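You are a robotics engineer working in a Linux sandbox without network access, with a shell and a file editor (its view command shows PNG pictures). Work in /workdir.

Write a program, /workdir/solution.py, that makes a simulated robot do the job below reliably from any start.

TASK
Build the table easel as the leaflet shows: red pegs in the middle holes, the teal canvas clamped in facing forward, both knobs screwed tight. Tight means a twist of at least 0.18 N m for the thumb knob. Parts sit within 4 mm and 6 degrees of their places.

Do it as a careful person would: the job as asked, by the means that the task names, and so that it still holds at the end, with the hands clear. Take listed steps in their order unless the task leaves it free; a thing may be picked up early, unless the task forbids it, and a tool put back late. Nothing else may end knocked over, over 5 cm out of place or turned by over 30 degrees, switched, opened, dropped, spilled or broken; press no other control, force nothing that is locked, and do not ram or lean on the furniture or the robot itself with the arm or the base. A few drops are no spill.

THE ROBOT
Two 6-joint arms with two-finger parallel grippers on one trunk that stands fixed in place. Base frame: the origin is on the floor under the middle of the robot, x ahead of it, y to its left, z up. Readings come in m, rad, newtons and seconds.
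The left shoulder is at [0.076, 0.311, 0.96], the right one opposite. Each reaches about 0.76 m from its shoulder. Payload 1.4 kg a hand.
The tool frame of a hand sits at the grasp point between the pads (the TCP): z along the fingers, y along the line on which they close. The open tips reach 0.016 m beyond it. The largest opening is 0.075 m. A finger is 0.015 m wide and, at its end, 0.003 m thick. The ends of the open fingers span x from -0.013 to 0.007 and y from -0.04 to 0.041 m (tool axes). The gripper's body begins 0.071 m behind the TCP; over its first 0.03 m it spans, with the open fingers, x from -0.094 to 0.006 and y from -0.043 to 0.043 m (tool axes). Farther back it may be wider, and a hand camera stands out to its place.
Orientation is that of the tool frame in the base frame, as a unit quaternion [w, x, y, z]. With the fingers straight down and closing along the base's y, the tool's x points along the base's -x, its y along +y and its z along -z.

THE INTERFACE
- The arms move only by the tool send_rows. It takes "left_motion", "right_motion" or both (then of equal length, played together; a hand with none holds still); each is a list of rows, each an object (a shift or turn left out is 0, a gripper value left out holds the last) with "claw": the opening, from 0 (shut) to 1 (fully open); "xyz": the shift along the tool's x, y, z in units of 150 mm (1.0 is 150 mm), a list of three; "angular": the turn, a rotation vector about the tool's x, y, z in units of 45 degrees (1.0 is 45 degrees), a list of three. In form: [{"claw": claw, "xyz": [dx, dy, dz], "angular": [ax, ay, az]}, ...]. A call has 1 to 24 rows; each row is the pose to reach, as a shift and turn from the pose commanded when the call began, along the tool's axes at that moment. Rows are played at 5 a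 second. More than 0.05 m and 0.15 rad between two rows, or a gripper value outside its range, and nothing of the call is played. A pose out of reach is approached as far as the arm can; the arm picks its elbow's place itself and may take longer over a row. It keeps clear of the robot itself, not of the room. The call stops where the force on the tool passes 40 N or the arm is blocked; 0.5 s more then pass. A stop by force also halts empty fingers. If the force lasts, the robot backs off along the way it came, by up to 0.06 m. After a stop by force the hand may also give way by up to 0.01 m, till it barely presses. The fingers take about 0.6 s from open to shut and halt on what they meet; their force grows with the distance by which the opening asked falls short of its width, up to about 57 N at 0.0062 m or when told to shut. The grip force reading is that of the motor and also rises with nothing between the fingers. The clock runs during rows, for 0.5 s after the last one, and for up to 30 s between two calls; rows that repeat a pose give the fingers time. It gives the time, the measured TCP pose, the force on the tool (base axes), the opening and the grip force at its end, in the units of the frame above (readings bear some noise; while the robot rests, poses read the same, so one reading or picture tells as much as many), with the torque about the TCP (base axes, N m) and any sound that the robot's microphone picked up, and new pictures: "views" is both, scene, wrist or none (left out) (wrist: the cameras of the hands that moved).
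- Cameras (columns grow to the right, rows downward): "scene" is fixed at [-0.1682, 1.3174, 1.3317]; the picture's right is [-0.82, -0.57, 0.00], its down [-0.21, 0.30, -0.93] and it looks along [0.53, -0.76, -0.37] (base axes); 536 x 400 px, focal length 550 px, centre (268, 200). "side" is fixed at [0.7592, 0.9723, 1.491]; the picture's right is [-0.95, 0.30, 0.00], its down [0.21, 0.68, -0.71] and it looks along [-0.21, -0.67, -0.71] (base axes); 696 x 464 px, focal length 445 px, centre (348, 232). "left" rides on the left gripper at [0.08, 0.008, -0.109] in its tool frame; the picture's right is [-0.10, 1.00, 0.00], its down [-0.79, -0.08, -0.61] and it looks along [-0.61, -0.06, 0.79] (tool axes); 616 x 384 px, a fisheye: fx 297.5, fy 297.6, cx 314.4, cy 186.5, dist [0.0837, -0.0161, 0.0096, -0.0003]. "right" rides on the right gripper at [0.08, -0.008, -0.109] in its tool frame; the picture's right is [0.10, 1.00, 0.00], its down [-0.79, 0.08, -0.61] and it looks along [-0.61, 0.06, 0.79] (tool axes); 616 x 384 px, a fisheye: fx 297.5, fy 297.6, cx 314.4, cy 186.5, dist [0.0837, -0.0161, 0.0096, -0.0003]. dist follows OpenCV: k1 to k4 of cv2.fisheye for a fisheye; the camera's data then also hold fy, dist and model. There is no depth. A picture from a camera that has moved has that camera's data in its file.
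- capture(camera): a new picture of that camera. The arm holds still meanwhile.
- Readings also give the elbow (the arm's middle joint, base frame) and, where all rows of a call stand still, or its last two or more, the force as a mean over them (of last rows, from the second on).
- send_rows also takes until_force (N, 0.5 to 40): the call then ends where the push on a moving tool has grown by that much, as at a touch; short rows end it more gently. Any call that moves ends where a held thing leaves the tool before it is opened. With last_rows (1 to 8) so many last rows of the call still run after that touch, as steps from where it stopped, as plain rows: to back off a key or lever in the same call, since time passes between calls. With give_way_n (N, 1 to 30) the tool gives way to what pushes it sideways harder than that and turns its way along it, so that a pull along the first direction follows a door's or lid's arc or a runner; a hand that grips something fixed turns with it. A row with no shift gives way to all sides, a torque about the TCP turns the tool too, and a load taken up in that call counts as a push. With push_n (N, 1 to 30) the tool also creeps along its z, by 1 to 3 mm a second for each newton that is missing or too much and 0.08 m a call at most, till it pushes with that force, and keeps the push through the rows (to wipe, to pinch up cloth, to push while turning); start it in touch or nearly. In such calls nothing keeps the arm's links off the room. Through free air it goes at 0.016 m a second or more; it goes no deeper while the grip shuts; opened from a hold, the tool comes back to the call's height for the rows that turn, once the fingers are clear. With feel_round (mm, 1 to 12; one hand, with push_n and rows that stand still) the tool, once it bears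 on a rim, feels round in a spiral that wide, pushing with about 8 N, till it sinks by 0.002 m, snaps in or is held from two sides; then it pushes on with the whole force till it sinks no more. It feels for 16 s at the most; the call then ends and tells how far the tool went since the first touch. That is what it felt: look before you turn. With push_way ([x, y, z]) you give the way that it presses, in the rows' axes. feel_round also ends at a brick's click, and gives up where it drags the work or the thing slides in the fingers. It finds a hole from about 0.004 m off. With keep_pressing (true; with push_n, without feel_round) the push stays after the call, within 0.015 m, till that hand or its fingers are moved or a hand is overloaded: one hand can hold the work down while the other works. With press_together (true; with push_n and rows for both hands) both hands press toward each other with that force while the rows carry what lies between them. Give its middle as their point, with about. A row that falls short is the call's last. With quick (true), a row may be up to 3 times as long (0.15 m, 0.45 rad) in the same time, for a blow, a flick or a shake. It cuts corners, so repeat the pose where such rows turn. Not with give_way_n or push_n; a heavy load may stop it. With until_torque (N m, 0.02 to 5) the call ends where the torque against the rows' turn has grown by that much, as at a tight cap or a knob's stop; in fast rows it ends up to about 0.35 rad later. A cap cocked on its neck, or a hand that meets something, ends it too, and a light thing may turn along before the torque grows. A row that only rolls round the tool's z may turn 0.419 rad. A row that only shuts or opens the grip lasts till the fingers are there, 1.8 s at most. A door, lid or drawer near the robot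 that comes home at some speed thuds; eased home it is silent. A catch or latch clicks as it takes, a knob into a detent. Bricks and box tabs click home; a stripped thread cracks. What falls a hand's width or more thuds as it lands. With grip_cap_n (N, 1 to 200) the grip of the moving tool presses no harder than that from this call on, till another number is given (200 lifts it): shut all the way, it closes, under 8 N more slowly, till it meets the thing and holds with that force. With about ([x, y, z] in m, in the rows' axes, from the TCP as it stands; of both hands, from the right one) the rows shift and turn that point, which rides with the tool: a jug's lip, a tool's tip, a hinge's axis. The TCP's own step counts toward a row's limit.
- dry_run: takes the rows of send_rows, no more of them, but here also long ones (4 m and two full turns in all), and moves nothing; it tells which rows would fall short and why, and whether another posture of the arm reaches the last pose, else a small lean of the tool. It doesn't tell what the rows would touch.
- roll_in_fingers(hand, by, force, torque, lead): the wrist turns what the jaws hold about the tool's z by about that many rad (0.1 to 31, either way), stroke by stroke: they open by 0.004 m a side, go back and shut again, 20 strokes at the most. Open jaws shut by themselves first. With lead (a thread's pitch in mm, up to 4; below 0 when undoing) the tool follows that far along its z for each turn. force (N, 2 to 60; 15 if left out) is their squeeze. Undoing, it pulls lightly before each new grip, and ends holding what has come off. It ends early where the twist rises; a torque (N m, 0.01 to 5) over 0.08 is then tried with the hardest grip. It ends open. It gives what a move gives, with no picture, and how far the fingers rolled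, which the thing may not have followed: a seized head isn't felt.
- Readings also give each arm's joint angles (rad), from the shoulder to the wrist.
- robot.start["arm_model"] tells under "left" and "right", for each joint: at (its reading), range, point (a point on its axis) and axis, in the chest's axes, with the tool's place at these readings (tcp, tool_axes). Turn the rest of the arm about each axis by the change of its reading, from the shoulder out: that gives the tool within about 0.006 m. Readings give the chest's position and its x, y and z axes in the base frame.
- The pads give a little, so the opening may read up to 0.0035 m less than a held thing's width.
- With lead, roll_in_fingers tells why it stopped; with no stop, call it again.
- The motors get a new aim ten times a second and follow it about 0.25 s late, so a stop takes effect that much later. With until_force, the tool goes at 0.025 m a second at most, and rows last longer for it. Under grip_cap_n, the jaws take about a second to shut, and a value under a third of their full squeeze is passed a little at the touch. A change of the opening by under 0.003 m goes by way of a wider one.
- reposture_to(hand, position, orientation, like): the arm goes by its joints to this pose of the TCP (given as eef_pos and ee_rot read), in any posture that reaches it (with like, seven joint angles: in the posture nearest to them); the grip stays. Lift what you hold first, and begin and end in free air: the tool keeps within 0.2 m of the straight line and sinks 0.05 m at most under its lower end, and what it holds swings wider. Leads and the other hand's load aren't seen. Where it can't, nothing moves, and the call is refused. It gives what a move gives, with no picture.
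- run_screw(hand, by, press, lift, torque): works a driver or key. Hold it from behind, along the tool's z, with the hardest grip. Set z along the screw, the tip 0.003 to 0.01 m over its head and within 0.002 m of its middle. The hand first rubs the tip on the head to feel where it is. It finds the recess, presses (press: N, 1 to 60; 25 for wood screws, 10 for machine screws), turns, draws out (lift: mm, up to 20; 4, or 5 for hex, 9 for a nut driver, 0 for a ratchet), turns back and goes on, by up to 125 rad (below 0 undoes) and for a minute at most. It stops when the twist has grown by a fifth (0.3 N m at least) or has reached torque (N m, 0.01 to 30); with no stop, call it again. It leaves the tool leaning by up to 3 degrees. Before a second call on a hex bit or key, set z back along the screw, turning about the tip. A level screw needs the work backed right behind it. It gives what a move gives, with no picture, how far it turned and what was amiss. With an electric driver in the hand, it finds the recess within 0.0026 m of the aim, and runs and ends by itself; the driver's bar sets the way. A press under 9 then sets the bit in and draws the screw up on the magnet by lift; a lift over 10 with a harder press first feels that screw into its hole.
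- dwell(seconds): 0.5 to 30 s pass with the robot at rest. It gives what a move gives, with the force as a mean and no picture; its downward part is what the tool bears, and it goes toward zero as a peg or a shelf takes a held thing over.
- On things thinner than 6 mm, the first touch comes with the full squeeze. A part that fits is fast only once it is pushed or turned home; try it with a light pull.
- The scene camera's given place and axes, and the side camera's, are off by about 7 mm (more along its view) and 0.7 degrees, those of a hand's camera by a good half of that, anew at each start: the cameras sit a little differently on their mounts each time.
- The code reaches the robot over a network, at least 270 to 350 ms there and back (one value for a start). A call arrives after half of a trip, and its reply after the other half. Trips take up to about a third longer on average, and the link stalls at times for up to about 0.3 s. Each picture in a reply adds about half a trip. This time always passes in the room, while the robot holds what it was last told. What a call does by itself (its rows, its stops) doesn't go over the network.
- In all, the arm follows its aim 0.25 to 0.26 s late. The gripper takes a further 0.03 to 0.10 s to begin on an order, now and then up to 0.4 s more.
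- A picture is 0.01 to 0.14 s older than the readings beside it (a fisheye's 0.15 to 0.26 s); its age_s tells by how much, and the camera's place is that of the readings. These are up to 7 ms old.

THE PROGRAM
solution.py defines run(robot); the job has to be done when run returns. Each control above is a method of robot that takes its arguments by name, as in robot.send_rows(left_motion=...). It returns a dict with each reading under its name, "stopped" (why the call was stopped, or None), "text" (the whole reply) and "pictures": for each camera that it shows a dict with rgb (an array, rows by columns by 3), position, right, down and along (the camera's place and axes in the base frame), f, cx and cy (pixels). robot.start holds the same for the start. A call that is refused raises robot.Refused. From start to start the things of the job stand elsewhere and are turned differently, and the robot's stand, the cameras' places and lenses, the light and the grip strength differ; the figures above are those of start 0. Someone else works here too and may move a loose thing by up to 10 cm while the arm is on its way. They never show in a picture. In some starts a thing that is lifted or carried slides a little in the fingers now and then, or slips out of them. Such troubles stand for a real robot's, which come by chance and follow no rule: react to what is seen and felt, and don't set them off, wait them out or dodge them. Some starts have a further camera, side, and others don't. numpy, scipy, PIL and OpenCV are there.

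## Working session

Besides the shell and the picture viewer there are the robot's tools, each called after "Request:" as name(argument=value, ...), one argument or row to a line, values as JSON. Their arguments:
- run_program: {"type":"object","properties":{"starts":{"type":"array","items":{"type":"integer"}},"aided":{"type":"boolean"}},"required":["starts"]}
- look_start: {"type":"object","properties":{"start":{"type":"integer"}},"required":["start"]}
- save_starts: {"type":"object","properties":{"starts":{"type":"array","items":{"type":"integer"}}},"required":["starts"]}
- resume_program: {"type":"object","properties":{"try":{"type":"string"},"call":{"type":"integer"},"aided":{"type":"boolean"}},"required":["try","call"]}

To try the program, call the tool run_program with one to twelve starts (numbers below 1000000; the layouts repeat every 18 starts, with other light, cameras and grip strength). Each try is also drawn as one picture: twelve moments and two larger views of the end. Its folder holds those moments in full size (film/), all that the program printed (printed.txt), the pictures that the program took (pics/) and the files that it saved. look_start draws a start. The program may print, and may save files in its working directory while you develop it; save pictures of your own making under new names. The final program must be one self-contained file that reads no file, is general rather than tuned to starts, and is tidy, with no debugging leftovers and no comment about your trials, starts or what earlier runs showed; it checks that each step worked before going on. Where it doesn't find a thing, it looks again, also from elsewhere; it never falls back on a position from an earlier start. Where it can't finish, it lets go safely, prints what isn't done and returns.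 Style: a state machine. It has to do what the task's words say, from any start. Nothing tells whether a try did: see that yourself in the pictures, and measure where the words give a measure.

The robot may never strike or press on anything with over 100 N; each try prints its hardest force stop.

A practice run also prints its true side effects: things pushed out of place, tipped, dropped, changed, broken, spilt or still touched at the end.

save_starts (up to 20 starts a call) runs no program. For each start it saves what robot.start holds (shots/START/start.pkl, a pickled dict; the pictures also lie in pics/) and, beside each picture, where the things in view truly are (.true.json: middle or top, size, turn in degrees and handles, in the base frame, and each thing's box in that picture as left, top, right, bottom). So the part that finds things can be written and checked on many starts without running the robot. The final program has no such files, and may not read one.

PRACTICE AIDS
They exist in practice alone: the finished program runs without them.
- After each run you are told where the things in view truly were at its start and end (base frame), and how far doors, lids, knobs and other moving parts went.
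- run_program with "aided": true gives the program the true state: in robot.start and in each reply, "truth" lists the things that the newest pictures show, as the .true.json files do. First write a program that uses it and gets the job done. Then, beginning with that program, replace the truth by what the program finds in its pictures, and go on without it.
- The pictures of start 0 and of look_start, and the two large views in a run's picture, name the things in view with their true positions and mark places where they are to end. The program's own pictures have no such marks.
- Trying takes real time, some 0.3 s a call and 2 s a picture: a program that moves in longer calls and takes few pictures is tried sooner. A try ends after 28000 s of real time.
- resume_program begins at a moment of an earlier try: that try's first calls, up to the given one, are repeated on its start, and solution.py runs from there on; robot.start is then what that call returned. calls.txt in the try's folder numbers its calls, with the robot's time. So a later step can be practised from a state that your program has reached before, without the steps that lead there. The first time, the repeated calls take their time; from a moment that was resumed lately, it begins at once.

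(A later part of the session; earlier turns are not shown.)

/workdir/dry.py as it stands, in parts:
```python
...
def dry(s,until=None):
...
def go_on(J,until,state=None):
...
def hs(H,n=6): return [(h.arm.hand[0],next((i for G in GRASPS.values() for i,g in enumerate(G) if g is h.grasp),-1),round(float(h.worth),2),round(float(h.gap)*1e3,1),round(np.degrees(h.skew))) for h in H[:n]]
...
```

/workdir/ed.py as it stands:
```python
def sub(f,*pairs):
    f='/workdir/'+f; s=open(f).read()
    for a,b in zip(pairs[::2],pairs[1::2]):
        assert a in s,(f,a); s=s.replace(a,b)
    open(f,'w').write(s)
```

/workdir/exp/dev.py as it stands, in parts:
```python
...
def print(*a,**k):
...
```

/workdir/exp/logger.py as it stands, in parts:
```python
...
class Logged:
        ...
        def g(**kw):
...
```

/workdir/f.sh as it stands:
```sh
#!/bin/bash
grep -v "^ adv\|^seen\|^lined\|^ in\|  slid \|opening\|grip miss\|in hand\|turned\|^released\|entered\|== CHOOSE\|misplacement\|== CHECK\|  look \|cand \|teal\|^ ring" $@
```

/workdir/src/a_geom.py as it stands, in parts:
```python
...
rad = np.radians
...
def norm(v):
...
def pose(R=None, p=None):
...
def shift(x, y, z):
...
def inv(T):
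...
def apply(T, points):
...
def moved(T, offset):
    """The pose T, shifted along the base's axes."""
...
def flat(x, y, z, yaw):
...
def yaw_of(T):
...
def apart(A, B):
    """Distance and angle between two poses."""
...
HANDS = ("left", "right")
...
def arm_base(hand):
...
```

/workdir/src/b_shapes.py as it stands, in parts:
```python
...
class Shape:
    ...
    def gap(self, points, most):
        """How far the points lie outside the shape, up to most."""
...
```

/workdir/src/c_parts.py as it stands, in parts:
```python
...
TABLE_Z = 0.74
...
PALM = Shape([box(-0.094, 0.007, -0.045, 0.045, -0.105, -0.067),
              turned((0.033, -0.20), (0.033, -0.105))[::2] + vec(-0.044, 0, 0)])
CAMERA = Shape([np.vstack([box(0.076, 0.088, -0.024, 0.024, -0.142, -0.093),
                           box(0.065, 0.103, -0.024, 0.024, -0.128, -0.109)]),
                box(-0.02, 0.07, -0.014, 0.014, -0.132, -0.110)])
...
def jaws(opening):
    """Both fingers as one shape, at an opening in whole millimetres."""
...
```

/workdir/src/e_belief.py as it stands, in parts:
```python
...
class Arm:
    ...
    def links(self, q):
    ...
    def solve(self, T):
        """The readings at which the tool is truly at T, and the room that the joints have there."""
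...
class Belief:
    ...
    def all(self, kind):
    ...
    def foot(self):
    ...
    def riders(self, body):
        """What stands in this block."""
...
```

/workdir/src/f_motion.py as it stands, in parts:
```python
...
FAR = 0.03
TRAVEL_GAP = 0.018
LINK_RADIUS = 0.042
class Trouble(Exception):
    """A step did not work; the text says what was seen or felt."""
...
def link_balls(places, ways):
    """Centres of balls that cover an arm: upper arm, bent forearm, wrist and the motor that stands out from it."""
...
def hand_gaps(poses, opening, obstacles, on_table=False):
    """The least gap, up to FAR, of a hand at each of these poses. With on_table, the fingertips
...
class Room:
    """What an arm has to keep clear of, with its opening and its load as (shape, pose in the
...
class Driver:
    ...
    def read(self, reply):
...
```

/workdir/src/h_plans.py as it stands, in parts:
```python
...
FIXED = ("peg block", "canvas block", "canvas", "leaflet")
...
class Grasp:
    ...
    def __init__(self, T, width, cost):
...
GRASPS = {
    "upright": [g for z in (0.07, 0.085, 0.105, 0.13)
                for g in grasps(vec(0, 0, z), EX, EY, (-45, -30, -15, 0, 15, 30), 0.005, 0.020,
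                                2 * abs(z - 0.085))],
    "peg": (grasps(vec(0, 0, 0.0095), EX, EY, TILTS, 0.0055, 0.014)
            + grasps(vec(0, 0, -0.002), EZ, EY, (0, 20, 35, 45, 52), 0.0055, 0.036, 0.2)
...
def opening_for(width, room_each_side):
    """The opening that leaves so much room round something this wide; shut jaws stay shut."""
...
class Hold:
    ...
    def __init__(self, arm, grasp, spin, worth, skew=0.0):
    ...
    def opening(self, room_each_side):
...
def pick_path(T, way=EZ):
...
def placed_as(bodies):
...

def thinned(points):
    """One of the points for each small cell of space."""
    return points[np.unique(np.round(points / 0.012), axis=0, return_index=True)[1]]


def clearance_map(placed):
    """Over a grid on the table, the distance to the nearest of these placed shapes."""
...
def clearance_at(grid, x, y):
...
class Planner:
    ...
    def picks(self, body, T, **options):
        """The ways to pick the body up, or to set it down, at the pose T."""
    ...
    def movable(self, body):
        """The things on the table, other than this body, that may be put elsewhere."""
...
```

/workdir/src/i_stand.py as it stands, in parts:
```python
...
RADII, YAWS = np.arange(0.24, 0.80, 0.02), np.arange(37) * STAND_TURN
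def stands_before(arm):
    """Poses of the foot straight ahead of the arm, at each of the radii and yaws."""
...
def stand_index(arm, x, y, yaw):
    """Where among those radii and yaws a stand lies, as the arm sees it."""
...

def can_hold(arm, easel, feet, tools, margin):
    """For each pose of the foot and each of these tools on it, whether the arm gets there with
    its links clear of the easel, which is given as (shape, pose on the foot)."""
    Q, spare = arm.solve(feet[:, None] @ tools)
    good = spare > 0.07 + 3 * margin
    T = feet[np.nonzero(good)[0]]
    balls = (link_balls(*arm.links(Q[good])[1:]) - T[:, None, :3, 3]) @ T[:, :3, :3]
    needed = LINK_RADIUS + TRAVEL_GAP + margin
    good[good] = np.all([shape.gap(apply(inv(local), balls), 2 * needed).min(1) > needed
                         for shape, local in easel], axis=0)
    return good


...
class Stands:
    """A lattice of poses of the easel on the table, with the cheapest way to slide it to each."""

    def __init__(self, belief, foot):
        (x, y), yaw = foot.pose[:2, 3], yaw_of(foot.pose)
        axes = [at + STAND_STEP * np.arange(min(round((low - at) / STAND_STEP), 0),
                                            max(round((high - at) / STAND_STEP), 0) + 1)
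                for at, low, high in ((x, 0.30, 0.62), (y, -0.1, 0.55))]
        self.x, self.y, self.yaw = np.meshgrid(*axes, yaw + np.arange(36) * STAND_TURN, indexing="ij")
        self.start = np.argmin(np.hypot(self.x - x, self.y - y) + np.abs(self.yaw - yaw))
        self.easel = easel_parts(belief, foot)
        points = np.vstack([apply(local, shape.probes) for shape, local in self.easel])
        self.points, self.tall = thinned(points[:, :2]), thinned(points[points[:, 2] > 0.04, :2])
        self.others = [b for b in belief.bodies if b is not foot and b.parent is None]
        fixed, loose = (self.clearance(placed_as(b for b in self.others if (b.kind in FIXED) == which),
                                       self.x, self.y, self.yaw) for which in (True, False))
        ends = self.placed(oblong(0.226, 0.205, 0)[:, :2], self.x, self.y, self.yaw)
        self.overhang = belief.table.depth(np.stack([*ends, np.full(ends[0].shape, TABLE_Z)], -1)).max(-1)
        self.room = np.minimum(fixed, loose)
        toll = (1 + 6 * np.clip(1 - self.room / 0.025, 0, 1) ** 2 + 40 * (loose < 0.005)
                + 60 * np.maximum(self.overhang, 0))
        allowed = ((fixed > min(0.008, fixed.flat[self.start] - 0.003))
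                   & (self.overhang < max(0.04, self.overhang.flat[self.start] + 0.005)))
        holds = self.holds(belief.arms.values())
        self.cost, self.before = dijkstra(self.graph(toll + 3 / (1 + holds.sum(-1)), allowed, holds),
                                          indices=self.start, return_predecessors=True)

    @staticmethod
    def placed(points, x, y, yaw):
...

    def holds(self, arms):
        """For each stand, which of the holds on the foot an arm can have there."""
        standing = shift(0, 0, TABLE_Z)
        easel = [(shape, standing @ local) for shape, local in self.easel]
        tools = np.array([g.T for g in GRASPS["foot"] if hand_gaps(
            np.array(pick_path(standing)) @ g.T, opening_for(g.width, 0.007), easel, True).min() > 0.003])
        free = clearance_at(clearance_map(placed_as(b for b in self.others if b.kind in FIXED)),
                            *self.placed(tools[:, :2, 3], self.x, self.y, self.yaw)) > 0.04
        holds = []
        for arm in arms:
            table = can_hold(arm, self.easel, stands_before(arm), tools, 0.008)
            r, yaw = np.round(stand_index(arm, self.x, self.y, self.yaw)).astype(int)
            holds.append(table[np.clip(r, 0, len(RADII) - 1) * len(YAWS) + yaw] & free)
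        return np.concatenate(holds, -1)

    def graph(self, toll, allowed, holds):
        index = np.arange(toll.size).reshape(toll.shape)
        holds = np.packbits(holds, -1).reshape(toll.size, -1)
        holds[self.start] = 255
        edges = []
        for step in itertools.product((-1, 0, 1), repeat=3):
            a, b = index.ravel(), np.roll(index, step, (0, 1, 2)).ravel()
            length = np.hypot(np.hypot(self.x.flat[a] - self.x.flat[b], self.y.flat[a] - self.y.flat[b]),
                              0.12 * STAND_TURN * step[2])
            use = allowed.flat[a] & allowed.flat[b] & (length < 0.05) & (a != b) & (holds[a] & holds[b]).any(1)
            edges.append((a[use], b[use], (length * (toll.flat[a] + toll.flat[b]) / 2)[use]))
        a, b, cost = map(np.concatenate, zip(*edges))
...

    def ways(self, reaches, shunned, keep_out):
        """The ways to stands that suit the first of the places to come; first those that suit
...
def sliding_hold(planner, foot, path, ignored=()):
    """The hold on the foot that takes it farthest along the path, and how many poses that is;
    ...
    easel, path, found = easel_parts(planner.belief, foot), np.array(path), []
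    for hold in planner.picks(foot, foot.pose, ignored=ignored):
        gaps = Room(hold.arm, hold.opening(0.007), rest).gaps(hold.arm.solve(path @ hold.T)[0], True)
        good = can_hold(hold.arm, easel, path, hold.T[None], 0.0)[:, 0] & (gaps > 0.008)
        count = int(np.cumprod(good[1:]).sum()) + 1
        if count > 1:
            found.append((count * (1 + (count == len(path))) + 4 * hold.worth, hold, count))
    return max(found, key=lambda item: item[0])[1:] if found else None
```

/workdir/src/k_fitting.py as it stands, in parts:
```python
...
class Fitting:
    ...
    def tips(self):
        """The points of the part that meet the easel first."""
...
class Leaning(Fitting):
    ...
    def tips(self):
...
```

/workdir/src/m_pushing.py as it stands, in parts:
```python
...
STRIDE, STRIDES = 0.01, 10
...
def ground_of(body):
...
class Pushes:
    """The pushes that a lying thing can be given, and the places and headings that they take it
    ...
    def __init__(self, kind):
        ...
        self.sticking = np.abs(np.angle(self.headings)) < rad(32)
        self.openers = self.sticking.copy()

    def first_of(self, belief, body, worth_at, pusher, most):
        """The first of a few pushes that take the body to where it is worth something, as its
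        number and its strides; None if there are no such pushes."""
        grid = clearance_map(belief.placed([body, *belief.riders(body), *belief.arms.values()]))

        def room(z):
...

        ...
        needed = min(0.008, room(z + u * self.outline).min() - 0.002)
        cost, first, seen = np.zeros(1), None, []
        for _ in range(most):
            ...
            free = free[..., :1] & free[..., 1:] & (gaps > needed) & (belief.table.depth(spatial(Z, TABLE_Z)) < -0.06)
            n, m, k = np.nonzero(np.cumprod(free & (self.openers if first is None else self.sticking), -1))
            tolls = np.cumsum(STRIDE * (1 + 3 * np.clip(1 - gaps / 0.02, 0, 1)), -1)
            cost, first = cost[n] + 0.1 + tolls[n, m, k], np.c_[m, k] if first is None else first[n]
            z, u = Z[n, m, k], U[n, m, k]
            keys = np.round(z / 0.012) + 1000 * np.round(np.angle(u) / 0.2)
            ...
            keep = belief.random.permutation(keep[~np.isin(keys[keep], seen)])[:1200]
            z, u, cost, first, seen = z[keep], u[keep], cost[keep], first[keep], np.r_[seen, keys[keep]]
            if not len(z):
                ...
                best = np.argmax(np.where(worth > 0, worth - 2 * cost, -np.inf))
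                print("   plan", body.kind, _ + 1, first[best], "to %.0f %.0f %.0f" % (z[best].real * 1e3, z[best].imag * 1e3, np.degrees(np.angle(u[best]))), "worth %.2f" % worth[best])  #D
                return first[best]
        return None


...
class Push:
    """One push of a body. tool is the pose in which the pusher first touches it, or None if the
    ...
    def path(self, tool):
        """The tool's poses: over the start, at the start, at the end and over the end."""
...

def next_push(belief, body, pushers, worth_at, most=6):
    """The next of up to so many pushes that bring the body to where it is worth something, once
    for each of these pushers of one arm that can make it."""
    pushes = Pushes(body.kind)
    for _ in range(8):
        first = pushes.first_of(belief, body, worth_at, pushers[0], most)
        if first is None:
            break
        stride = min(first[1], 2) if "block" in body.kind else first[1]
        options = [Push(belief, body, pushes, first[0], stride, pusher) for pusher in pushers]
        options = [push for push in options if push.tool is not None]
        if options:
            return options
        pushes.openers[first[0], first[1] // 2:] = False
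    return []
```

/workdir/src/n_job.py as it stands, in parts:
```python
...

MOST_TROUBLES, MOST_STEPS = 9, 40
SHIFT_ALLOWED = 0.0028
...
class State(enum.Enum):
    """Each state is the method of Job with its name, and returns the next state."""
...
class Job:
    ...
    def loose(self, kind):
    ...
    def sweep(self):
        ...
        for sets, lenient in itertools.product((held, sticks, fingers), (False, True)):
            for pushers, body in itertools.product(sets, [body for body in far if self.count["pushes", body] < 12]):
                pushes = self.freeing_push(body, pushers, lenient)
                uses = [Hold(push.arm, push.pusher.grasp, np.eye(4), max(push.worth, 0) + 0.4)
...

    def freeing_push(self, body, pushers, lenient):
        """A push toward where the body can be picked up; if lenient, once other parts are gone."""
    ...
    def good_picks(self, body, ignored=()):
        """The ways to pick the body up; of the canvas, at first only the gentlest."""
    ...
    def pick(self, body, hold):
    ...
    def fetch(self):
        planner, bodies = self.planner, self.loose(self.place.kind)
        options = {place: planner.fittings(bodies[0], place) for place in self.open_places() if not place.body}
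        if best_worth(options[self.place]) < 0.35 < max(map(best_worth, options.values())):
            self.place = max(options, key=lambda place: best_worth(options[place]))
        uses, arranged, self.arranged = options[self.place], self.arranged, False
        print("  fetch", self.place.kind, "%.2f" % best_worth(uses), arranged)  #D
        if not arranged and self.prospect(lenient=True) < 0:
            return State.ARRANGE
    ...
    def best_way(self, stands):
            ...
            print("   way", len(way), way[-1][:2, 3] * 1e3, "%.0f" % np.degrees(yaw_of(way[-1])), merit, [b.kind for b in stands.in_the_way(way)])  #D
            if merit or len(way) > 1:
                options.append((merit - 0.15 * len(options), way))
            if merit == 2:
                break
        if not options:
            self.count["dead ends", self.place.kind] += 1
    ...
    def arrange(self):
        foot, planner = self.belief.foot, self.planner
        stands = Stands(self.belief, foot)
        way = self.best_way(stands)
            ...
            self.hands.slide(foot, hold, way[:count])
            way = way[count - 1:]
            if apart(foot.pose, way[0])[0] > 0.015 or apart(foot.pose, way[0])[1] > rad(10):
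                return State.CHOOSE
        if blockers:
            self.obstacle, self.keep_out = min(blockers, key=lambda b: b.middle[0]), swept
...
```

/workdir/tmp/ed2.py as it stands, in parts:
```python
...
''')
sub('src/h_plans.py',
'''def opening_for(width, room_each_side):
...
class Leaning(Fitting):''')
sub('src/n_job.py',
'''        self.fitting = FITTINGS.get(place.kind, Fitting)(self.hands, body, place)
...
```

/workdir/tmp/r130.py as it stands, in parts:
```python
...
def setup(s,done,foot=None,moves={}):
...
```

View /workdir/tmp/a.png

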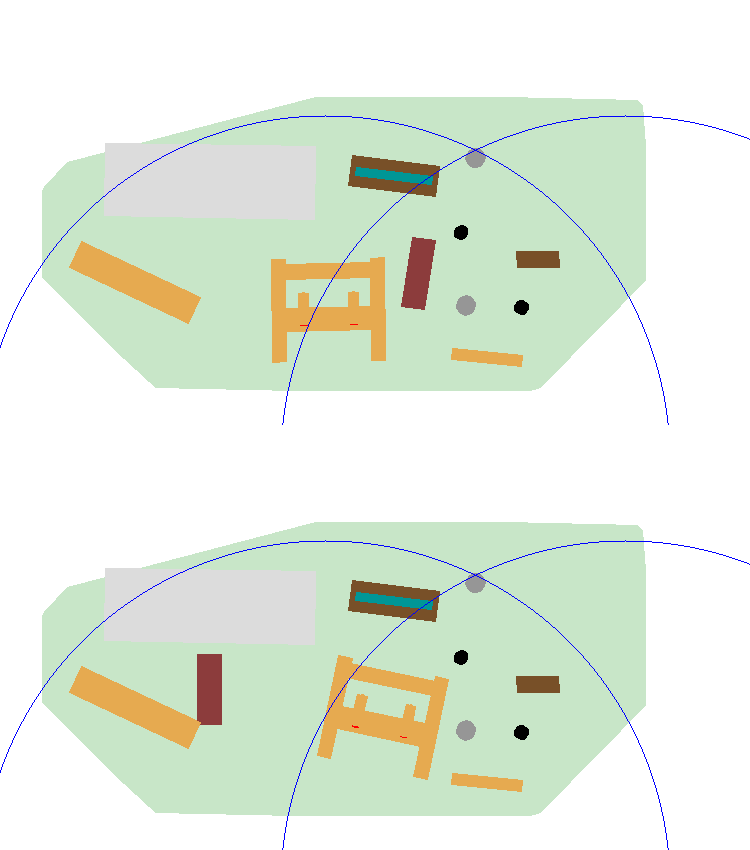

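```bash
cd /workdir && cp -r src old/src14 && export OMP_NUM_THREADS=1 OPENBLAS_NUM_THREADS=1 && cat > tmp/e1.py <<'E'
from ed import sub
sub('src/h_plans.py','''def thinned(points):
    """One of the points for each small cell of space."""
    return points[np.unique(np.round(points / 0.012), axis=0, return_index=True)[1]]''','''def thinned(points, cell=0.012):
    """One of the points for each small cell of space."""
    return points[np.unique(np.round(points / cell), axis=0, return_index=True)[1]]''')
sub('src/i_stand.py','''def can_hold(arm, easel, feet, tools, margin):
    """For each pose of the foot and each of these tools on it, whether the arm gets there with
    its links clear of the easel, which is given as (shape, pose on the foot)."""
    Q, spare = arm.solve(feet[:, None] @ tools)
    good = spare > 0.07 + 3 * margin
    T = feet[np.nonzero(good)[0]]
    balls = (link_balls(*arm.links(Q[good])[1:]) - T[:, None, :3, 3]) @ T[:, :3, :3]
    needed = LINK_RADIUS + TRAVEL_GAP + margin
    good[good] = np.all([shape.gap(apply(inv(local), balls), 2 * needed).min(1) > needed
                         for shape, local in easel], axis=0)
    return good
''','''def hold_room(arm, easel, feet, tools):
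    """For each pose of the foot and each of these tools on it, the room that is left to the arm:
    in its joints, and between its links and the easel, which is given as (shape, pose on the foot)."""
    Q, spare = arm.solve(feet[:, None] @ tools)
    room = np.clip(0.2 * (spare - 0.07), -FAR, FAR)
    near = room > -FAR
    T = feet[np.nonzero(near)[0]]
    balls = (link_balls(*arm.links(Q[near])[1:]) - T[:, None, :3, 3]) @ T[:, :3, :3]
    for shape, local in easel:
        gaps = shape.gap(apply(inv(local), balls), 2 * LINK_RADIUS).min(1) - LINK_RADIUS
        room[near] = np.minimum(room[near], gaps - 0.011)
    return room
''','''    def __init__(self, belief, foot):
        (x, y), yaw = foot.pose[:2, 3], yaw_of(foot.pose)
''','''    def __init__(self, planner, foot):
        belief, (x, y), yaw = planner.belief, foot.pose[:2, 3], yaw_of(foot.pose)
''','''        holds = self.holds(belief.arms.values())
        self.cost, self.before = dijkstra(self.graph(toll + 3 / (1 + holds.sum(-1)), allowed, holds),
                                          indices=self.start, return_predecessors=True)
''','''        holds = self.holds(belief.arms.values(), planner.picks(foot, foot.pose, ignored=planner.movable(foot)))
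        toll += 3 / (1 + holds.sum(-1)) + 4 * (1 - holds.max(-1))
        self.cost, self.before = dijkstra(self.graph(toll, allowed, holds > 0),
                                          indices=self.start, return_predecessors=True)
''','''    def holds(self, arms):
        """For each stand, which of the holds on the foot an arm can have there."""
        standing = shift(0, 0, TABLE_Z)
        easel = [(shape, standing @ local) for shape, local in self.easel]
        tools = np.array([g.T for g in GRASPS["foot"] if hand_gaps(
            np.array(pick_path(standing)) @ g.T, opening_for(g.width, 0.007), easel, True).min() > 0.003])
        free = clearance_at(clearance_map(placed_as(b for b in self.others if b.kind in FIXED)),
                            *self.placed(tools[:, :2, 3], self.x, self.y, self.yaw)) > 0.04
        holds = []
        for arm in arms:
            table = can_hold(arm, self.easel, stands_before(arm), tools, 0.008)
            r, yaw = np.round(stand_index(arm, self.x, self.y, self.yaw)).astype(int)
            holds.append(table[np.clip(r, 0, len(RADII) - 1) * len(YAWS) + yaw] & free)
        return np.concatenate(holds, -1)
''','''    def hand_is_free(self, grasps):
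        """For each stand and each of these grasps, whether the hand is clear of what may not be moved."""
        hand = np.vstack([shape.probes for shape in (jaws(50), PALM, CAMERA)])
        free = np.ones(self.x.shape + (len(grasps),), bool)
        for body in (b for b in self.others if b.kind in FIXED):
            grid, top = clearance_map(placed_as([body])), apply(body.pose, body.shape.corners)[:, 2].max() - TABLE_Z
            near = clearance_at(grid, self.x, self.y) < 0.3
            for k, grasp in enumerate(grasps):
                points = apply(grasp.T, hand)
                points = thinned(points[points[:, 2] < top + 0.012, :2], 0.025)
                gaps = clearance_at(grid, *self.placed(points, self.x[near], self.y[near], self.yaw[near]))
                free[near, k] &= gaps.min(-1, initial=FAR) > 0.018
        return free

    def holds(self, arms, picks):
        """For each stand, how easy, from 0 to 1, each of the holds on the foot is there. Where the
        easel stands now, these picks are to be had."""
        standing = shift(0, 0, TABLE_Z)
        easel = [(shape, standing @ local) for shape, local in self.easel]
        grasps = [g for g in GRASPS["foot"] if hand_gaps(
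            np.array(pick_path(standing)) @ g.T, opening_for(g.width, 0.007), easel, True).min() > 0.003]
        free, holds = self.hand_is_free(grasps), []
        for arm in arms:
            tables = hold_room(arm, self.easel, stands_before(arm), np.array([g.T for g in grasps]))
            index = stand_index(arm, self.x, self.y, self.yaw)
            for k, grasp in enumerate(grasps):
                room = ndimage.map_coordinates(tables[:, k].reshape(len(RADII), -1), index, order=1, cval=-FAR)
                holds.append(np.clip((room - 0.003) / 0.012, 0, 1) * free[..., k])
                holds[-1].flat[self.start] = any(pick.arm is arm and pick.grasp is grasp for pick in picks)
        return np.stack(holds, -1)
''','''        holds[self.start] = 255
''','','''    for hold in planner.picks(foot, foot.pose, ignored=ignored):
        gaps = Room(hold.arm, hold.opening(0.007), rest).gaps(hold.arm.solve(path @ hold.T)[0], True)
        good = can_hold(hold.arm, easel, path, hold.T[None], 0.0)[:, 0] & (gaps > 0.008)
        count = int(np.cumprod(good[1:]).sum()) + 1
        if count > 1:
            found.append((count * (1 + (count == len(path))) + 4 * hold.worth, hold, count))
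    return max(found, key=lambda item: item[0])[1:] if found else None''','''    for hold in planner.picks(foot, path[0], ignored=ignored):
        gaps = Room(hold.arm, hold.opening(0.007), rest).gaps(hold.arm.solve(path @ hold.T)[0], True)
        room = hold_room(hold.arm, easel, path, hold.T[None])[:, 0]
        count = int(np.cumprod(((room > 0) & (gaps > 0.008))[1:]).sum()) + 1
        if count > 1:
            comfort = hold.worth + min(80 * room[1:count].min(), 0.8)
            found.append((count * (1 + (count == len(path))) + 4 * comfort, hold, count))
    return max(found, key=lambda item: item[0])[1:] if found else None


def can_slide(planner, foot, way):
    """Whether hold after hold takes the foot all the way, once loose parts are moved aside."""
    while len(way) > 1:
        found = sliding_hold(planner, foot, way, planner.movable(foot))
        if not found:
            return False
        way = way[found[1] - 1:]
    return True''')
sub('src/n_job.py','''            if merit or len(way) > 1:
                options.append((merit - 0.15 * len(options), way))
            if merit == 2:
                break
''','''            if (merit or len(way) > 1) and can_slide(self.planner, foot, way):
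                options.append((merit - 0.15 * len(options), way))
                if merit == 2:
                    break
''','stands = Stands(self.belief, foot)','stands = Stands(planner, foot)','''            way = way[count - 1:]
            if apart(foot.pose, way[0])[0] > 0.015 or apart(foot.pose, way[0])[1] > rad(10):
                return State.CHOOSE
''','''            distance, angle = apart(foot.pose, way[count - 1])
            if distance > 0.015 or angle > rad(10):
                return State.CHOOSE
            way = [foot.pose] + way[count:]
''')
E
python3 tmp/e1.py 2>&1 || PYTHONPATH=/workdir python3 tmp/e1.py
cat > tmp/r130b.py <<'E'
__name__='x'
exec(open('tmp/r130.py').read())
for x,y in eval(sys.argv[1]):
    J=setup(4,4,(x,y,-102),{'canvas block':(0.629,0.163,-97),'clamp':(0.47,0.52,70)}); B=J.belief; P=J.planner; foot=B.foot
    print('#####',x,y,hs(P.picks(foot,foot.pose)),hs(P.picks(foot,foot.pose,ignored=P.movable(foot))))
    J.count['dead ends','ledge']=1
    t=time.process_time(); S=Stands(P,foot); print('stands %.1f s'%(time.process_time()-t), np.isfinite(S.cost).sum())
    go_on(J,lambda j,st: j.place.kind!='ledge' or st is State.FIT or j.count['troubles',j.place]>3)
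E
(PYTHONPATH=$PYTHONPATH:/workdir timeout 280 python3 tmp/r130b.py '[(.351,.26),(.366,.245)]' > tmp/o1.txt 2>&1 &  PYTHONPATH=$PYTHONPATH:/workdir timeout 280 python3 tmp/r130b.py '[(.366,.26),(.351,.245)]' > tmp/o2.txt 2>&1; wait); ./f.sh tmp/o1.txt tmp/o2.txt | cut -d: -f2- | cut -c1-200
```

```text
##### 0.351 0.26 [('r', 20, 0.89, 6.5, 0), ('r', 10, 0.7, 7.0, 0), ('l', 20, 0.32, 6.5, 0), ('r', 57, 0.29, 7.0, 0)] [('r', 20, 0.89, 6.5, 0), ('r', 10, 0.7, 7.0, 0), ('l', 20, 0.32, 6.5, 0), ('r', 57
stands 2.4 s 11065
== SURVEY ledge 4 call 2 t 7 cpu 3
== SWEEP ledge 4 call 2 t 7 cpu 3
  far []
== FETCH ledge 4 call 2 t 7 cpu 3
  fetch ledge 0.86 False
== ARRANGE ledge 4 call 2 t 7 cpu 3
   way 8 [ 336.0  185.0] -172 0 []
   way 7 [ 351.0  245.0] -162 0 []
   way 6 [ 351.0  290.0] -152 0 []
   way 7 [ 381.0  185.0] -162 0 []
   way 6 [ 396.0  245.0] -152 2 []
  slide right 10 2 of 6
  easel at [   1.4    0.3    0.0    0.0    0.0    0.2]
  slide left 32 5 of 5
   route None 1.9 s [  11.3   30.0]
   route None 6.2 s [  11.3   30.0]
Trouble while trying to slide the easel to where the hands can work on it: no clear way for the right arm
   at travel:281 < park:106 < slide:260 < arrange:421
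== RECOVER ledge 4 call 13 t 34 cpu 20
== FETCH ledge 4 call 15 t 37 cpu 20
  fetch ledge 0.89 False
== ARRANGE ledge 4 call 15 t 37 cpu 20
   way 7 [ 335.8  187.3] -172 0 []
   way 6 [ 350.8  247.3] -162 0 []
   way 5 [ 350.8  292.3] -152 0 []
   way 6 [ 380.8  187.3] -162 0 []
   way 5 [ 410.8  232.3] -152 2 []
  slide left 30 5 of 5
  easel at [  -1.7   -1.2    0.0    0.0    0.0    0.4]
== FETCH ledge 4 call 29 t 72 cpu 28
  fetch ledge 0.88 True
  take ledge 0.87 left 110 skew 0 
== FIT ledge 4 call 34 t 87 cpu 28
##### 0.366 0.245 [('r', 10, 0.74, 7.0, 0), ('r', 57, 0.48, 7.0, 0)] [('r', 20, 0.89, 6.5, 0), ('r', 10, 0.74, 7.0, 0), ('r', 57, 0.48, 7.0, 0), ('l', 20, 0.26, 6.5, 0)]
stands 2.2 s 11065
== SURVEY ledge 4 call 2 t 7 cpu 31
== SWEEP ledge 4 call 2 t 7 cpu 31
  far []
== FETCH ledge 4 call 2 t 7 cpu 31
  fetch ledge 0.86 False
== ARRANGE ledge 4 call 2 t 7 cpu 31
   way 8 [ 336.0  185.0] -172 0 []
   way 7 [ 351.0  245.0] -162 0 []
   way 6 [ 351.0  290.0] -152 0 []
   way 7 [ 381.0  185.0] -162 0 []
   way 6 [ 411.0  230.0] -152 2 []
  slide right 57 3 of 6
  easel at [   1.6    0.9    0.0    0.0    0.0    0.1]
  slide left 30 4 of 4
   route None 3.2 s [  15.0   30.0]
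   route 4 3.7 s [  15.0   30.0]
  easel at [  -1.7   -1.2    0.0    0.0    0.0    0.4]
== FETCH ledge 4 call 27 t 72 cpu 46
  fetch ledge 0.88 True
  take ledge 0.86 left 110 skew 0 
== FIT ledge 4 call 32 t 87 cpu 47
##### 0.366 0.26 [('r', 20, 0.88, 6.5, 0), ('l', 20, 0.39, 6.5, 0)] [('r', 20, 0.88, 6.5, 0), ('l', 20, 0.39, 6.5, 0)]
stands 2.4 s 11065
== SURVEY ledge 4 call 2 t 7 cpu 3
== SWEEP ledge 4 call 2 t 7 cpu 3
  far []
== FETCH ledge 4 call 2 t 7 cpu 3
  fetch ledge 0.84 False
== ARRANGE ledge 4 call 2 t 7 cpu 3
   way 8 [ 336.0  185.0] -172 0 []
   way 7 [ 351.0  245.0] -162 0 []
   way 6 [ 351.0  290.0] -152 0 []
   way 7 [ 381.0  185.0] -162 0 []
   way 6 [ 396.0  245.0] -152 2 []
== CLEAR ledge 4 call 2 t 7 cpu 11
  clear cup [ 359.6 -184.8  740.0]
== FETCH ledge 4 call 13 t 37 cpu 12
  fetch ledge 0.84 False
== ARRANGE ledge 4 call 13 t 37 cpu 12
   way 8 [ 336.0  185.0] -172 0 []
   way 7 [ 351.0  245.0] -162 0 []
   way 6 [ 351.0  290.0] -152 0 []
   way 7 [ 381.0  185.0] -162 0 []
   way 6 [ 396.0  245.0] -152 2 []
  slide left 20 6 of 6
  easel at [   0.1   -0.7    0.0    0.0    0.0    0.3]
== FETCH ledge 4 call 27 t 71 cpu 21
  fetch ledge 0.51 True
  take ledge 0.47 left 110 skew 0 
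== FIT ledge 4 call 33 t 89 cpu 22
##### 0.351 0.245 [('r', 10, 0.86, 7.0, 0), ('r', 57, 0.62, 7.0, 0)] [('r', 20, 0.89, 6.5, 0), ('r', 10, 0.86, 7.0, 0), ('r', 57, 0.62, 7.0, 0)]
stands 2.4 s 11065
== SURVEY ledge 4 call 2 t 7 cpu 24
== SWEEP ledge 4 call 2 t 7 cpu 24
  far []
== FETCH ledge 4 call 2 t 7 cpu 24
  fetch ledge 0.87 False
== ARRANGE ledge 4 call 2 t 7 cpu 24
   way 8 [ 336.0  185.0] -172 0 []
   way 7 [ 351.0  245.0] -162 0 []
   way 6 [ 351.0  290.0] -152 0 []
   way 7 [ 381.0  185.0] -162 0 []
   way 6 [ 396.0  245.0] -152 2 []
  slide right 10 2 of 6
  easel at [   1.4    0.3    0.0    0.0    0.0    0.2]
  slide left 32 5 of 5
   route None 2.0 s [  11.3   30.0]
   route 3 4.2 s [  11.3   30.0]
  easel at [  -1.9   -1.1    0.0    0.0    0.0    0.5]
== FETCH ledge 4 call 27 t 67 cpu 39
  fetch ledge 0.61 True
  take ledge 0.61 left 110 skew 0 
== FIT ledge 4 call 32 t 82 cpu 39
```

```bash
cd /workdir && ./f.sh runs/023_start137/log.txt | grep -v "^   way\|on easel" | cut -c1-190 | awk 'NR<=75' ; echo ...; ./f.sh runs/023_start137/log.txt | grep -v "^   way\|on easel" | cut -c1-190 | sed -n '/SWEEP rail/,$p' | head -40
```

```text
== SURVEY upright 0 call 0 t 0 cpu 2
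== SWEEP upright 0 call 26 t 51 cpu 47
  far [('rail', array([ 719.6,  -58.0,  746.0]))]
   plan rail 2 [11  6] to 667 -103 -111 worth 0.12
  take upright 0.99 left 54 skew 0 [ 352.5  354.6  747.0]
  moved? upright (np.float64(37.076511365875305), np.float64(50.0)) (np.float64(32.094770921370724), np.float64(68.32)) [ 537.5  414.1  747.0]
Trouble while trying to push a part to where a hand can take it: the upright has been moved
   at confirm:2308 < grip:2320 < pick:2351 < pick:3375 < take:3354 < sweep:3314
== RECOVER upright 0 call 28 t 85 cpu 58
== SWEEP upright 0 call 28 t 85 cpu 58
  far [('rail', array([ 719.7,  -58.1,  746.0]))]
   plan rail 2 [11  6] to 667 -103 -111 worth 0.12
  take upright 1.02 left 18 skew 0 [ 351.8  366.7  747.0]
== SWEEP upright 0 call 45 t 125 cpu 65
  far [('rail', array([ 719.6,  -58.3,  746.0]))]
   plan rail 2 [11  6] to 667 -104 -111 worth 0.12
  take upright 1.27 left 57 skew 0 
== SWEEP upright 0 call 54 t 148 cpu 69
  far [('rail', array([ 719.5,  -58.0,  746.0]))]
   plan rail 2 [11  6] to 667 -103 -111 worth 0.12
  push rail left [  -9.8   -1.7    0.0] 70 [ 720.4  -56.0  746.0] [([0.718, -0.05, 0.746], -80.0, 0)]
  pushed [ 695.2  -55.6  746.0] off [ -12.9    8.6    0.0    0.0   -0.0    4.5] [([0.694, -0.05, 0.746], -106.0, 0)] [  -0.2   -3.9   -0.3   -1.2   -0.0   -1.3]
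== SWEEP upright 0 call 69 t 193 cpu 76
  far [('rail', array([ 695.2,  -55.6,  746.0]))]
   plan rail 2 [5 5] to 660 -138 -133 worth 0.40
  push rail left [   9.6   -2.8    0.0] 60 [ 695.7  -55.6  745.8] [([0.696, -0.051, 0.746], -108.0, 0)]
  pushed [ 726.3  -74.4  745.8] off [   8.0    5.0   -0.0    0.0   -0.0   -9.3] [([0.725, -0.069, 0.746], -142.0, 0)] [   0.2    0.8    0.2    0.3   -0.1   -0.0]
== SWEEP upright 0 call 84 t 238 cpu 83
  far [('rail', array([ 726.3,  -74.4,  745.8]))]
   plan rail 1 [0 4] to 687 -105 -142 worth 0.34
   plan rail 2 [0 0] to 687 -105 -142 worth 0.34
   plan rail 2 [4 0] to 690 -110 -145 worth 0.33
  push rail left [   6.1   -7.9    0.0] 10 [ 727.1  -74.1  745.8] [([0.727, -0.071, 0.746], -144.0, 0)]
  pushed [ 732.5  -81.6  745.8] off [  -0.3    0.8   -0.0    0.0   -0.0   -5.9] [([0.731, -0.078, 0.746], -151.0, 0)] [   0.0   -0.3   -0.2   -0.1    0.0    0.0]
== SWEEP upright 0 call 99 t 280 cpu 90
  far [('rail', array([ 732.5,  -81.6,  745.8]))]
   plan rail 2 [8 0] to 685 -101 -148 worth 0.30
   plan rail 2 [9 0] to 657 -111 -152 worth 0.32
   plan rail 3 [1 0] to 689 -105 -147 worth 0.35
   plan rail 3 [2 0] to 688 -106 -142 worth 0.32
   plan rail 3 [3 0] to 685 -100 -142 worth 0.34
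  push rail left [   4.8   -8.8    0.0] 10 [ 732.6  -81.7  745.8] [([0.731, -0.078, 0.746], -151.0, 0)]
  pushed [ 737.3  -90.4  745.8] off [   0.0    0.0    0.0    0.0    0.0    0.0] [([0.736, -0.088, 0.746], -159.0, 0)] [   0.0   -0.3   -0.2   -0.1    0.0    0.1]
== SEARCH upright 0 call 113 t 316 cpu 97
  search rail True [ 734.5  -94.9  746.0]  [([0.736, -0.088, 0.746], -159.0, 0)]
== SWEEP upright 0 call 123 t 351 cpu 104
  far [('rail', array([ 734.5,  -94.9,  746.0]))]
   plan rail 3 [7 1] to 682 -104 30 worth 0.31
   plan rail 3 [7 1] to 682 -104 30 worth 0.37
   plan rail 3 [4 0] to 653 -104 25 worth 0.31
  push rail left [  -3.6    9.3    0.0] 10 [ 737.1  -92.2  746.0] [([0.736, -0.088, 0.746], -159.0, 0)]
  pushed [ 737.6  -91.3  745.9] off [   0.5   -7.5   -0.0    0.0   -0.0    3.1] [([0.736, -0.088, 0.746], -159.0, 0)] [   0.9    0.9   -0.3   -0.4   -0.2    0.6]
== SWEEP upright 0 call 139 t 401 cpu 112
  far [('rail', array([ 737.6,  -91.3,  745.9]))]
   plan rail 3 [7 1] to 685 -100 30 worth 0.28
   plan rail 3 [7 1] to 685 -100 30 worth 0.31
   plan rail 4 [8 0] to 686 -101 29 worth 0.32
  push rail left [   3.6   -9.3    0.0] 10 [ 737.6  -92.1  745.9] [([0.736, -0.088, 0.746], -159.0, 0)]
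  pushed [ 742.3 -101.6  746.0] off [   0.3   -2.1    0.0    0.0   -0.0    0.7] [([0.741, -0.097, 0.746], -155.0, 0)] [  -0.7   -0.9   -0.0    0.2    0.2   -0.3]
== SWEEP upright 0 call 154 t 444 cpu 119
  far [('rail', array([ 742.3, -101.6,  746.0]))]
   plan rail 3 [3 3] to 702 -109 25 worth 0.27
   plan rail 2 [3 3] to 662 -95 25 worth 0.23
   plan rail 3 [3 0] to 662 -95 25 worth 0.23
   plan rail 3 [0 0] to 662 -95 25 worth 0.23
  push rail left [   9.1    4.2    0.0] 10 [ 742.3 -102.1  745.9] [([0.741, -0.097, 0.746], -155.0, 0)]
  pushed [ 741.6  -97.6  745.9] off [  -8.7    4.4   -0.0   -0.0   -0.0   -4.5] [([0.739, -0.093, 0.746], -159.0, 0)] [   0.2   -0.4    0.0   -0.1   -0.1   -0.5]
== SWEEP upright 0 call 169 t 490 cpu 129
  far [('rail', array([ 741.6,  -97.6,  745.9]))]
   plan rail 4 [3 1] to 660 -110 29 worth 0.34
   plan rail 4 [4 2] to 682 -103 33 worth 0.33
  push rail left [  -3.5    9.4    0.0] 30 [ 741.2  -97.2  745.9] [([0.739, -0.093, 0.746], -159.0, 0)]
  pushed [ 720.2  -90.9  745.8] off [ -16.9  -15.0   -0.1    0.0   -0.0    3.9] [([0.735, -0.086, 0.746], -165.0, 0)] [  -0.0   -0.3   -0.1   -0.1   -0.0    0.0]
== SWEEP upright 0 call 183 t 532 cpu 137
  far [('rail', array([ 720.2,  -90.9,  745.8]))]
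...
== SWEEP rail 7 call 639 t 1787 cpu 399
  far [('rail', array([ 731.6, -113.3,  745.6]))]
== FETCH rail 7 call 639 t 1787 cpu 401
  fetch rail 0.86 False
== ARRANGE rail 7 call 639 t 1787 cpu 403
  slide left 79 16 of 16
  easel at [   1.5    4.3   -0.0    0.0    0.0   -1.2]
== FETCH rail 7 call 669 t 1880 cpu 479
  fetch rail 0.93 True
Trouble while trying to pick up the next part: no hand can bring the rail to its place
   at unblock:3422 < fetch:3401
== RECOVER rail 7 call 669 t 1880 cpu 482
== FETCH rail 7 call 669 t 1880 cpu 482
  fetch rail 0.93 False
== ARRANGE rail 7 call 669 t 1880 cpu 484
  slide left 81 2 of 2
  easel at [  -6.6    2.8    0.0    0.0    0.0   -2.1]
== FETCH rail 7 call 681 t 1932 cpu 529
  fetch rail 0.96 True
Trouble while trying to pick up the next part: no hand can bring the rail to its place
   at unblock:3422 < fetch:3401
== RECOVER rail 7 call 681 t 1932 cpu 531
== FETCH rail 7 call 681 t 1932 cpu 531
  fetch rail 0.96 False
== ARRANGE rail 7 call 681 t 1932 cpu 533
  slide right 81 2 of 2
  easel at [  -9.2    2.9    0.1    0.0    0.0   -0.9]
== FETCH rail 7 call 696 t 1995 cpu 582
  fetch rail 0.95 True
Trouble while trying to pick up the next part: no hand can bring the rail to its place
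   at unblock:3422 < fetch:3401
== RECOVER rail 7 call 696 t 1995 cpu 585
== FETCH rail 7 call 696 t 1995 cpu 585
  fetch rail 0.95 False
== ARRANGE rail 7 call 696 t 1995 cpu 586
  slide left 79 2 of 2
  easel at [  -8.9    4.1    0.0    0.0    0.0   -2.5]
== FETCH rail 7 call 710 t 2068 cpu 651
  fetch rail 0.97 True
Trouble while trying to pick up the next part: no hand can bring the rail to its place
```

```bash
cd /workdir && export OMP_NUM_THREADS=1 OPENBLAS_NUM_THREADS=1 && cat > tmp/e2.py <<'E'
from ed import sub
sub('src/m_pushing.py','''        self.openers = self.sticking.copy()

    def first_of(self, belief, body, worth_at, pusher, most):
        """The first of a few pushes that take the body to where it is worth something, as its
        number and its strides; None if there are no such pushes."""
''','''        self.barred = []

    def bar(self, body, number, stride):
        """Leave this push of the body, as it lies now, and those like it out of further plans."""
        z, u = ground_of(body)
        self.barred.append((z + u * self.tips[number, 0], u * self.ways[number], stride // 2))

    def plan(self, belief, body, worth_at, pusher, most):
        """A few pushes that take the body to where it is worth something, each as its number and
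        its strides; None if there are no such pushes."""
''','''        cost, first, seen = np.zeros(1), None, []''','''        cost, plans, seen = np.zeros(1), np.zeros((1, 0, 2), int), []''',
'''            n, m, k = np.nonzero(np.cumprod(free & (self.openers if first is None else self.sticking), -1))
''','''            for tip, way, stride in self.barred:
                free[..., stride:] &= (np.abs(tips[..., :1] - tip) > 0.018) | (np.abs(u * self.ways[:, None] - way) > 0.4)
            n, m, k = np.nonzero(np.cumprod(free & self.sticking, -1))
''','''            cost, first = cost[n] + 0.1 + tolls[n, m, k], np.c_[m, k] if first is None else first[n]
''','''            cost, plans = cost[n] + 0.1 + tolls[n, m, k], np.hstack([plans[n], np.c_[m, k][:, None]])
''','''z, u, cost, first, seen = z[keep], u[keep], cost[keep], first[keep], np''','''z, u, cost, plans, seen = z[keep], u[keep], cost[keep], plans[keep], np''',
'''_ + 1, first[best], "to''','''plans[best].tolist(), "to''','return first[best]','return plans[best]',
'''def next_push(belief, body, pushers, worth_at, most=6):
    """The next of up to so many pushes that bring the body to where it is worth something, once
    for each of these pushers of one arm that can make it."""
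    pushes = Pushes(body.kind)
    for _ in range(8):
        first = pushes.first_of(belief, body, worth_at, pushers[0], most)
        if first is None:
            break
        stride = min(first[1], 2) if "block" in body.kind else first[1]
        options = [Push(belief, body, pushes, first[0], stride, pusher) for pusher in pushers]
        options = [push for push in options if push.tool is not None]
        if options:
            return options
    return []''','''def next_push(belief, body, pushers, worth_at, most=6):
    """The next of up to so many pushes that bring the body to where it is worth something, once
    for each of these pushers of one arm that can make it. A block goes by short pushes."""
    pushes, now = Pushes(body.kind), {b: b.local for b in [body] + belief.riders(body)}

    def possible(number, stride):
        options = (Push(belief, body, pushes, number, stride, pusher) for pusher in pushers)
        return (push for push in options if push.tool is not None)

    def rehearse(number, stride):
        for push in possible(number, stride):
            for b in now:
                b.local = push.motion @ b.local
            return True
        pushes.bar(body, number, stride)
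        return False

    for _ in range(14):
        plan = pushes.plan(belief, body, worth_at, pushers[0], most)
        if plan is None:
            break
        try:
            works = all(rehearse(*step) for step in plan)
        finally:
            for b, T in now.items():
                b.local = T
        if works:
            return list(possible(plan[0, 0], min(plan[0, 1], 2 if "block" in body.kind else STRIDES)))
    return []''')
sub('src/n_job.py','''            for pushers, body in itertools.product(sets, [body for body in far if self.count["pushes", body] < 12]):
''','''            tasks = itertools.product(sets, [body for body in far if self.count["pushes", body] < MOST_PUSHES])
            for pushers, body in sorted(tasks, key=lambda task: self.awkwardness(task[0][0].arm, task[1])):
''','''    def freeing_push(self''','''    def awkwardness(self, arm, body):
        """How far the arm has to reach to push the body; the arm on the uprights' side gets a start."""
        stick = min((norm(b.middle - arm_base(arm.hand)) for b in self.loose("upright")), default=0.0)
        nearest = min(norm(body.middle - arm_base(hand)) for hand in HANDS)
        return norm(body.middle - arm_base(arm.hand)) - nearest + 0.04 * stick

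    def freeing_push(self''','MOST_TROUBLES, MOST_STEPS = 9, 40','MOST_TROUBLES, MOST_STEPS, MOST_PUSHES = 9, 40, 12',
'''        planner, bodies = self.planner, self.loose(self.place.kind)
''','''        planner, bodies = self.planner, self.loose(self.place.kind)
        if not any(self.good_picks(body, planner.movable(body)) for body in bodies):
            self.count["swept", self.place] = 0
            for body in bodies:
                self.count["pushes", body] //= 2
            raise Trouble(f"no hand reaches the {self.place.kind}")
''')
E
PYTHONPATH=/workdir python3 tmp/e2.py
cat > tmp/sw.py <<'E'
exec(open('dry.py').read().split("if __name__")[0])
import builtins
for s in map(int,sys.argv[1:]):
    f=open('/workdir/tmp/dry%d.txt'%s,'w'); _p=print
    print=lambda *a,**k: builtins.print(*a,file=f,flush=True)
    t=_time.process_time(); J=dry(s,lambda j,st: st is State.FETCH or j.count['troubles',j.place]>3); print=_p
    L=open('/workdir/tmp/dry%d.txt'%s).read().splitlines()
    print(s,'cpu %.0f robot %.0f'%(_time.process_time()-t,J.robot.t),[' '.join(l.split('[')[0].split()[1:]) for l in L if l.startswith('  push ')],'takes',sum(l.startswith('  take') for l in L),'plans',sum(l.startswith('   plan') for l in L),[l for l in L if l.startswith('  far')][-1],[l for l in L if l.startswith('Trouble')],flush=True)
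E
(PYTHONPATH=$PYTHONPATH:/workdir timeout 400 python3 tmp/sw.py 11 0 1 2 3 4 5 6 7 > tmp/o1.txt 2>&1 &  PYTHONPATH=$PYTHONPATH:/workdir timeout 400 python3 tmp/sw.py 8 9 10 12 13 14 15 16 17 > tmp/o2.txt 2>&1; wait); cat tmp/o1.txt tmp/o2.txt | cut -c1-300
```

```text
11 cpu 25 robot 376 ['rail left', 'rail left', 'rail left', 'rail left', 'rail left', 'rail left', 'rail left', 'rail left', 'rail left', 'rail left'] takes 2 plans 50   far [('rail', array([ 748.7,  -48.1,  746.0]))] []
0 cpu 11 robot 224 ['canvas block left', 'knob left', 'peg left', 'peg left'] takes 2 plans 29   far [] []
1 cpu 0 robot 7 [] takes 0 plans 0   far [] []
2 cpu 4 robot 80 ['canvas block left'] takes 1 plans 2   far [] []
3 cpu 1 robot 7 [] takes 0 plans 0   far [] []
4 cpu 5 robot 70 ['canvas block left'] takes 1 plans 2   far [] []
5 cpu 0 robot 7 [] takes 0 plans 0   far [] []
6 cpu 1 robot 7 [] takes 0 plans 0   far [] []
7 cpu 11 robot 155 ['canvas block left', 'canvas block left', 'canvas block left'] takes 1 plans 4   far [] []
8 cpu 1 robot 7 [] takes 0 plans 0   far [] []
9 cpu 10 robot 98 ['knob left', 'knob left'] takes 1 plans 19   far [] []
10 cpu 1 robot 7 [] takes 0 plans 0   far [] []
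12 cpu 0 robot 7 [] takes 0 plans 0   far [] []
13 cpu 19 robot 243 ['peg right', 'clamp right', 'clamp left', 'clamp left'] takes 3 plans 20   far [] []
14 cpu 5 robot 90 ['canvas block left', 'canvas block left'] takes 1 plans 3   far [] []
15 cpu 0 robot 7 [] takes 0 plans 0   far [] []
16 cpu 6 robot 106 ['knob left', 'knob left'] takes 1 plans 3   far [] []
17 cpu 1 robot 7 [] takes 0 plans 0   far [] []
Traceback (most recent call last):
  File "/workdir/tmp/e2.py", line 2, in <module>
    sub('src/m_pushing.py','''        self.openers = self.sticking.copy()
    ~~~^^^^^^^^^^^^^^^^^^^^^^^^^^^^^^^^^^^^^^^^^^^^^^^^^^^^^^^^^^^^^^^^^^
    
    
    ...<62 lines>...
                return list(possible(plan[0, 0], min(plan[0, 1], 2 if "block" in body.kind else STRIDES)))
                ^^^^^^^^^^^^^^^^^^^^^^^^^^^^^^^^^^^^^^^^^^^^^^^^^^^^^^^^^^^^^^^^^^^^^^^^^^^^^^^^^^^^^^^^^^
        return []''')
        ^^^^^^^^^^^^^
  File "/workdir/ed.py", line 4, in sub
    assert a in s,(f,a); s=s.replace(a,b)
           ^^^^^^
AssertionError: ('/workdir/src/m_pushing.py', 'def next_push(belief, body, pushers, worth_at, most=6):\n    """The next of up to so many pushes that bring the body to where it is worth something, once\n    for each of these pushers of one arm that can make it."""\n    pushes = Pushes(body.kind)\n    for _ in range(8):\n        first = pushes.first_of(belief, body, worth_at, pushers[0], most)\n        if first is None:\n            break\n        stride = min(first[1], 2) if "block" in body.kind else first[1]\n        options = [Push(belief, body, pushes, first[0], stride, pusher) for pusher in pushers]\n        options = [push for push in options if push.tool is not None]\n        if options:\n            return options\n    return []')
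```

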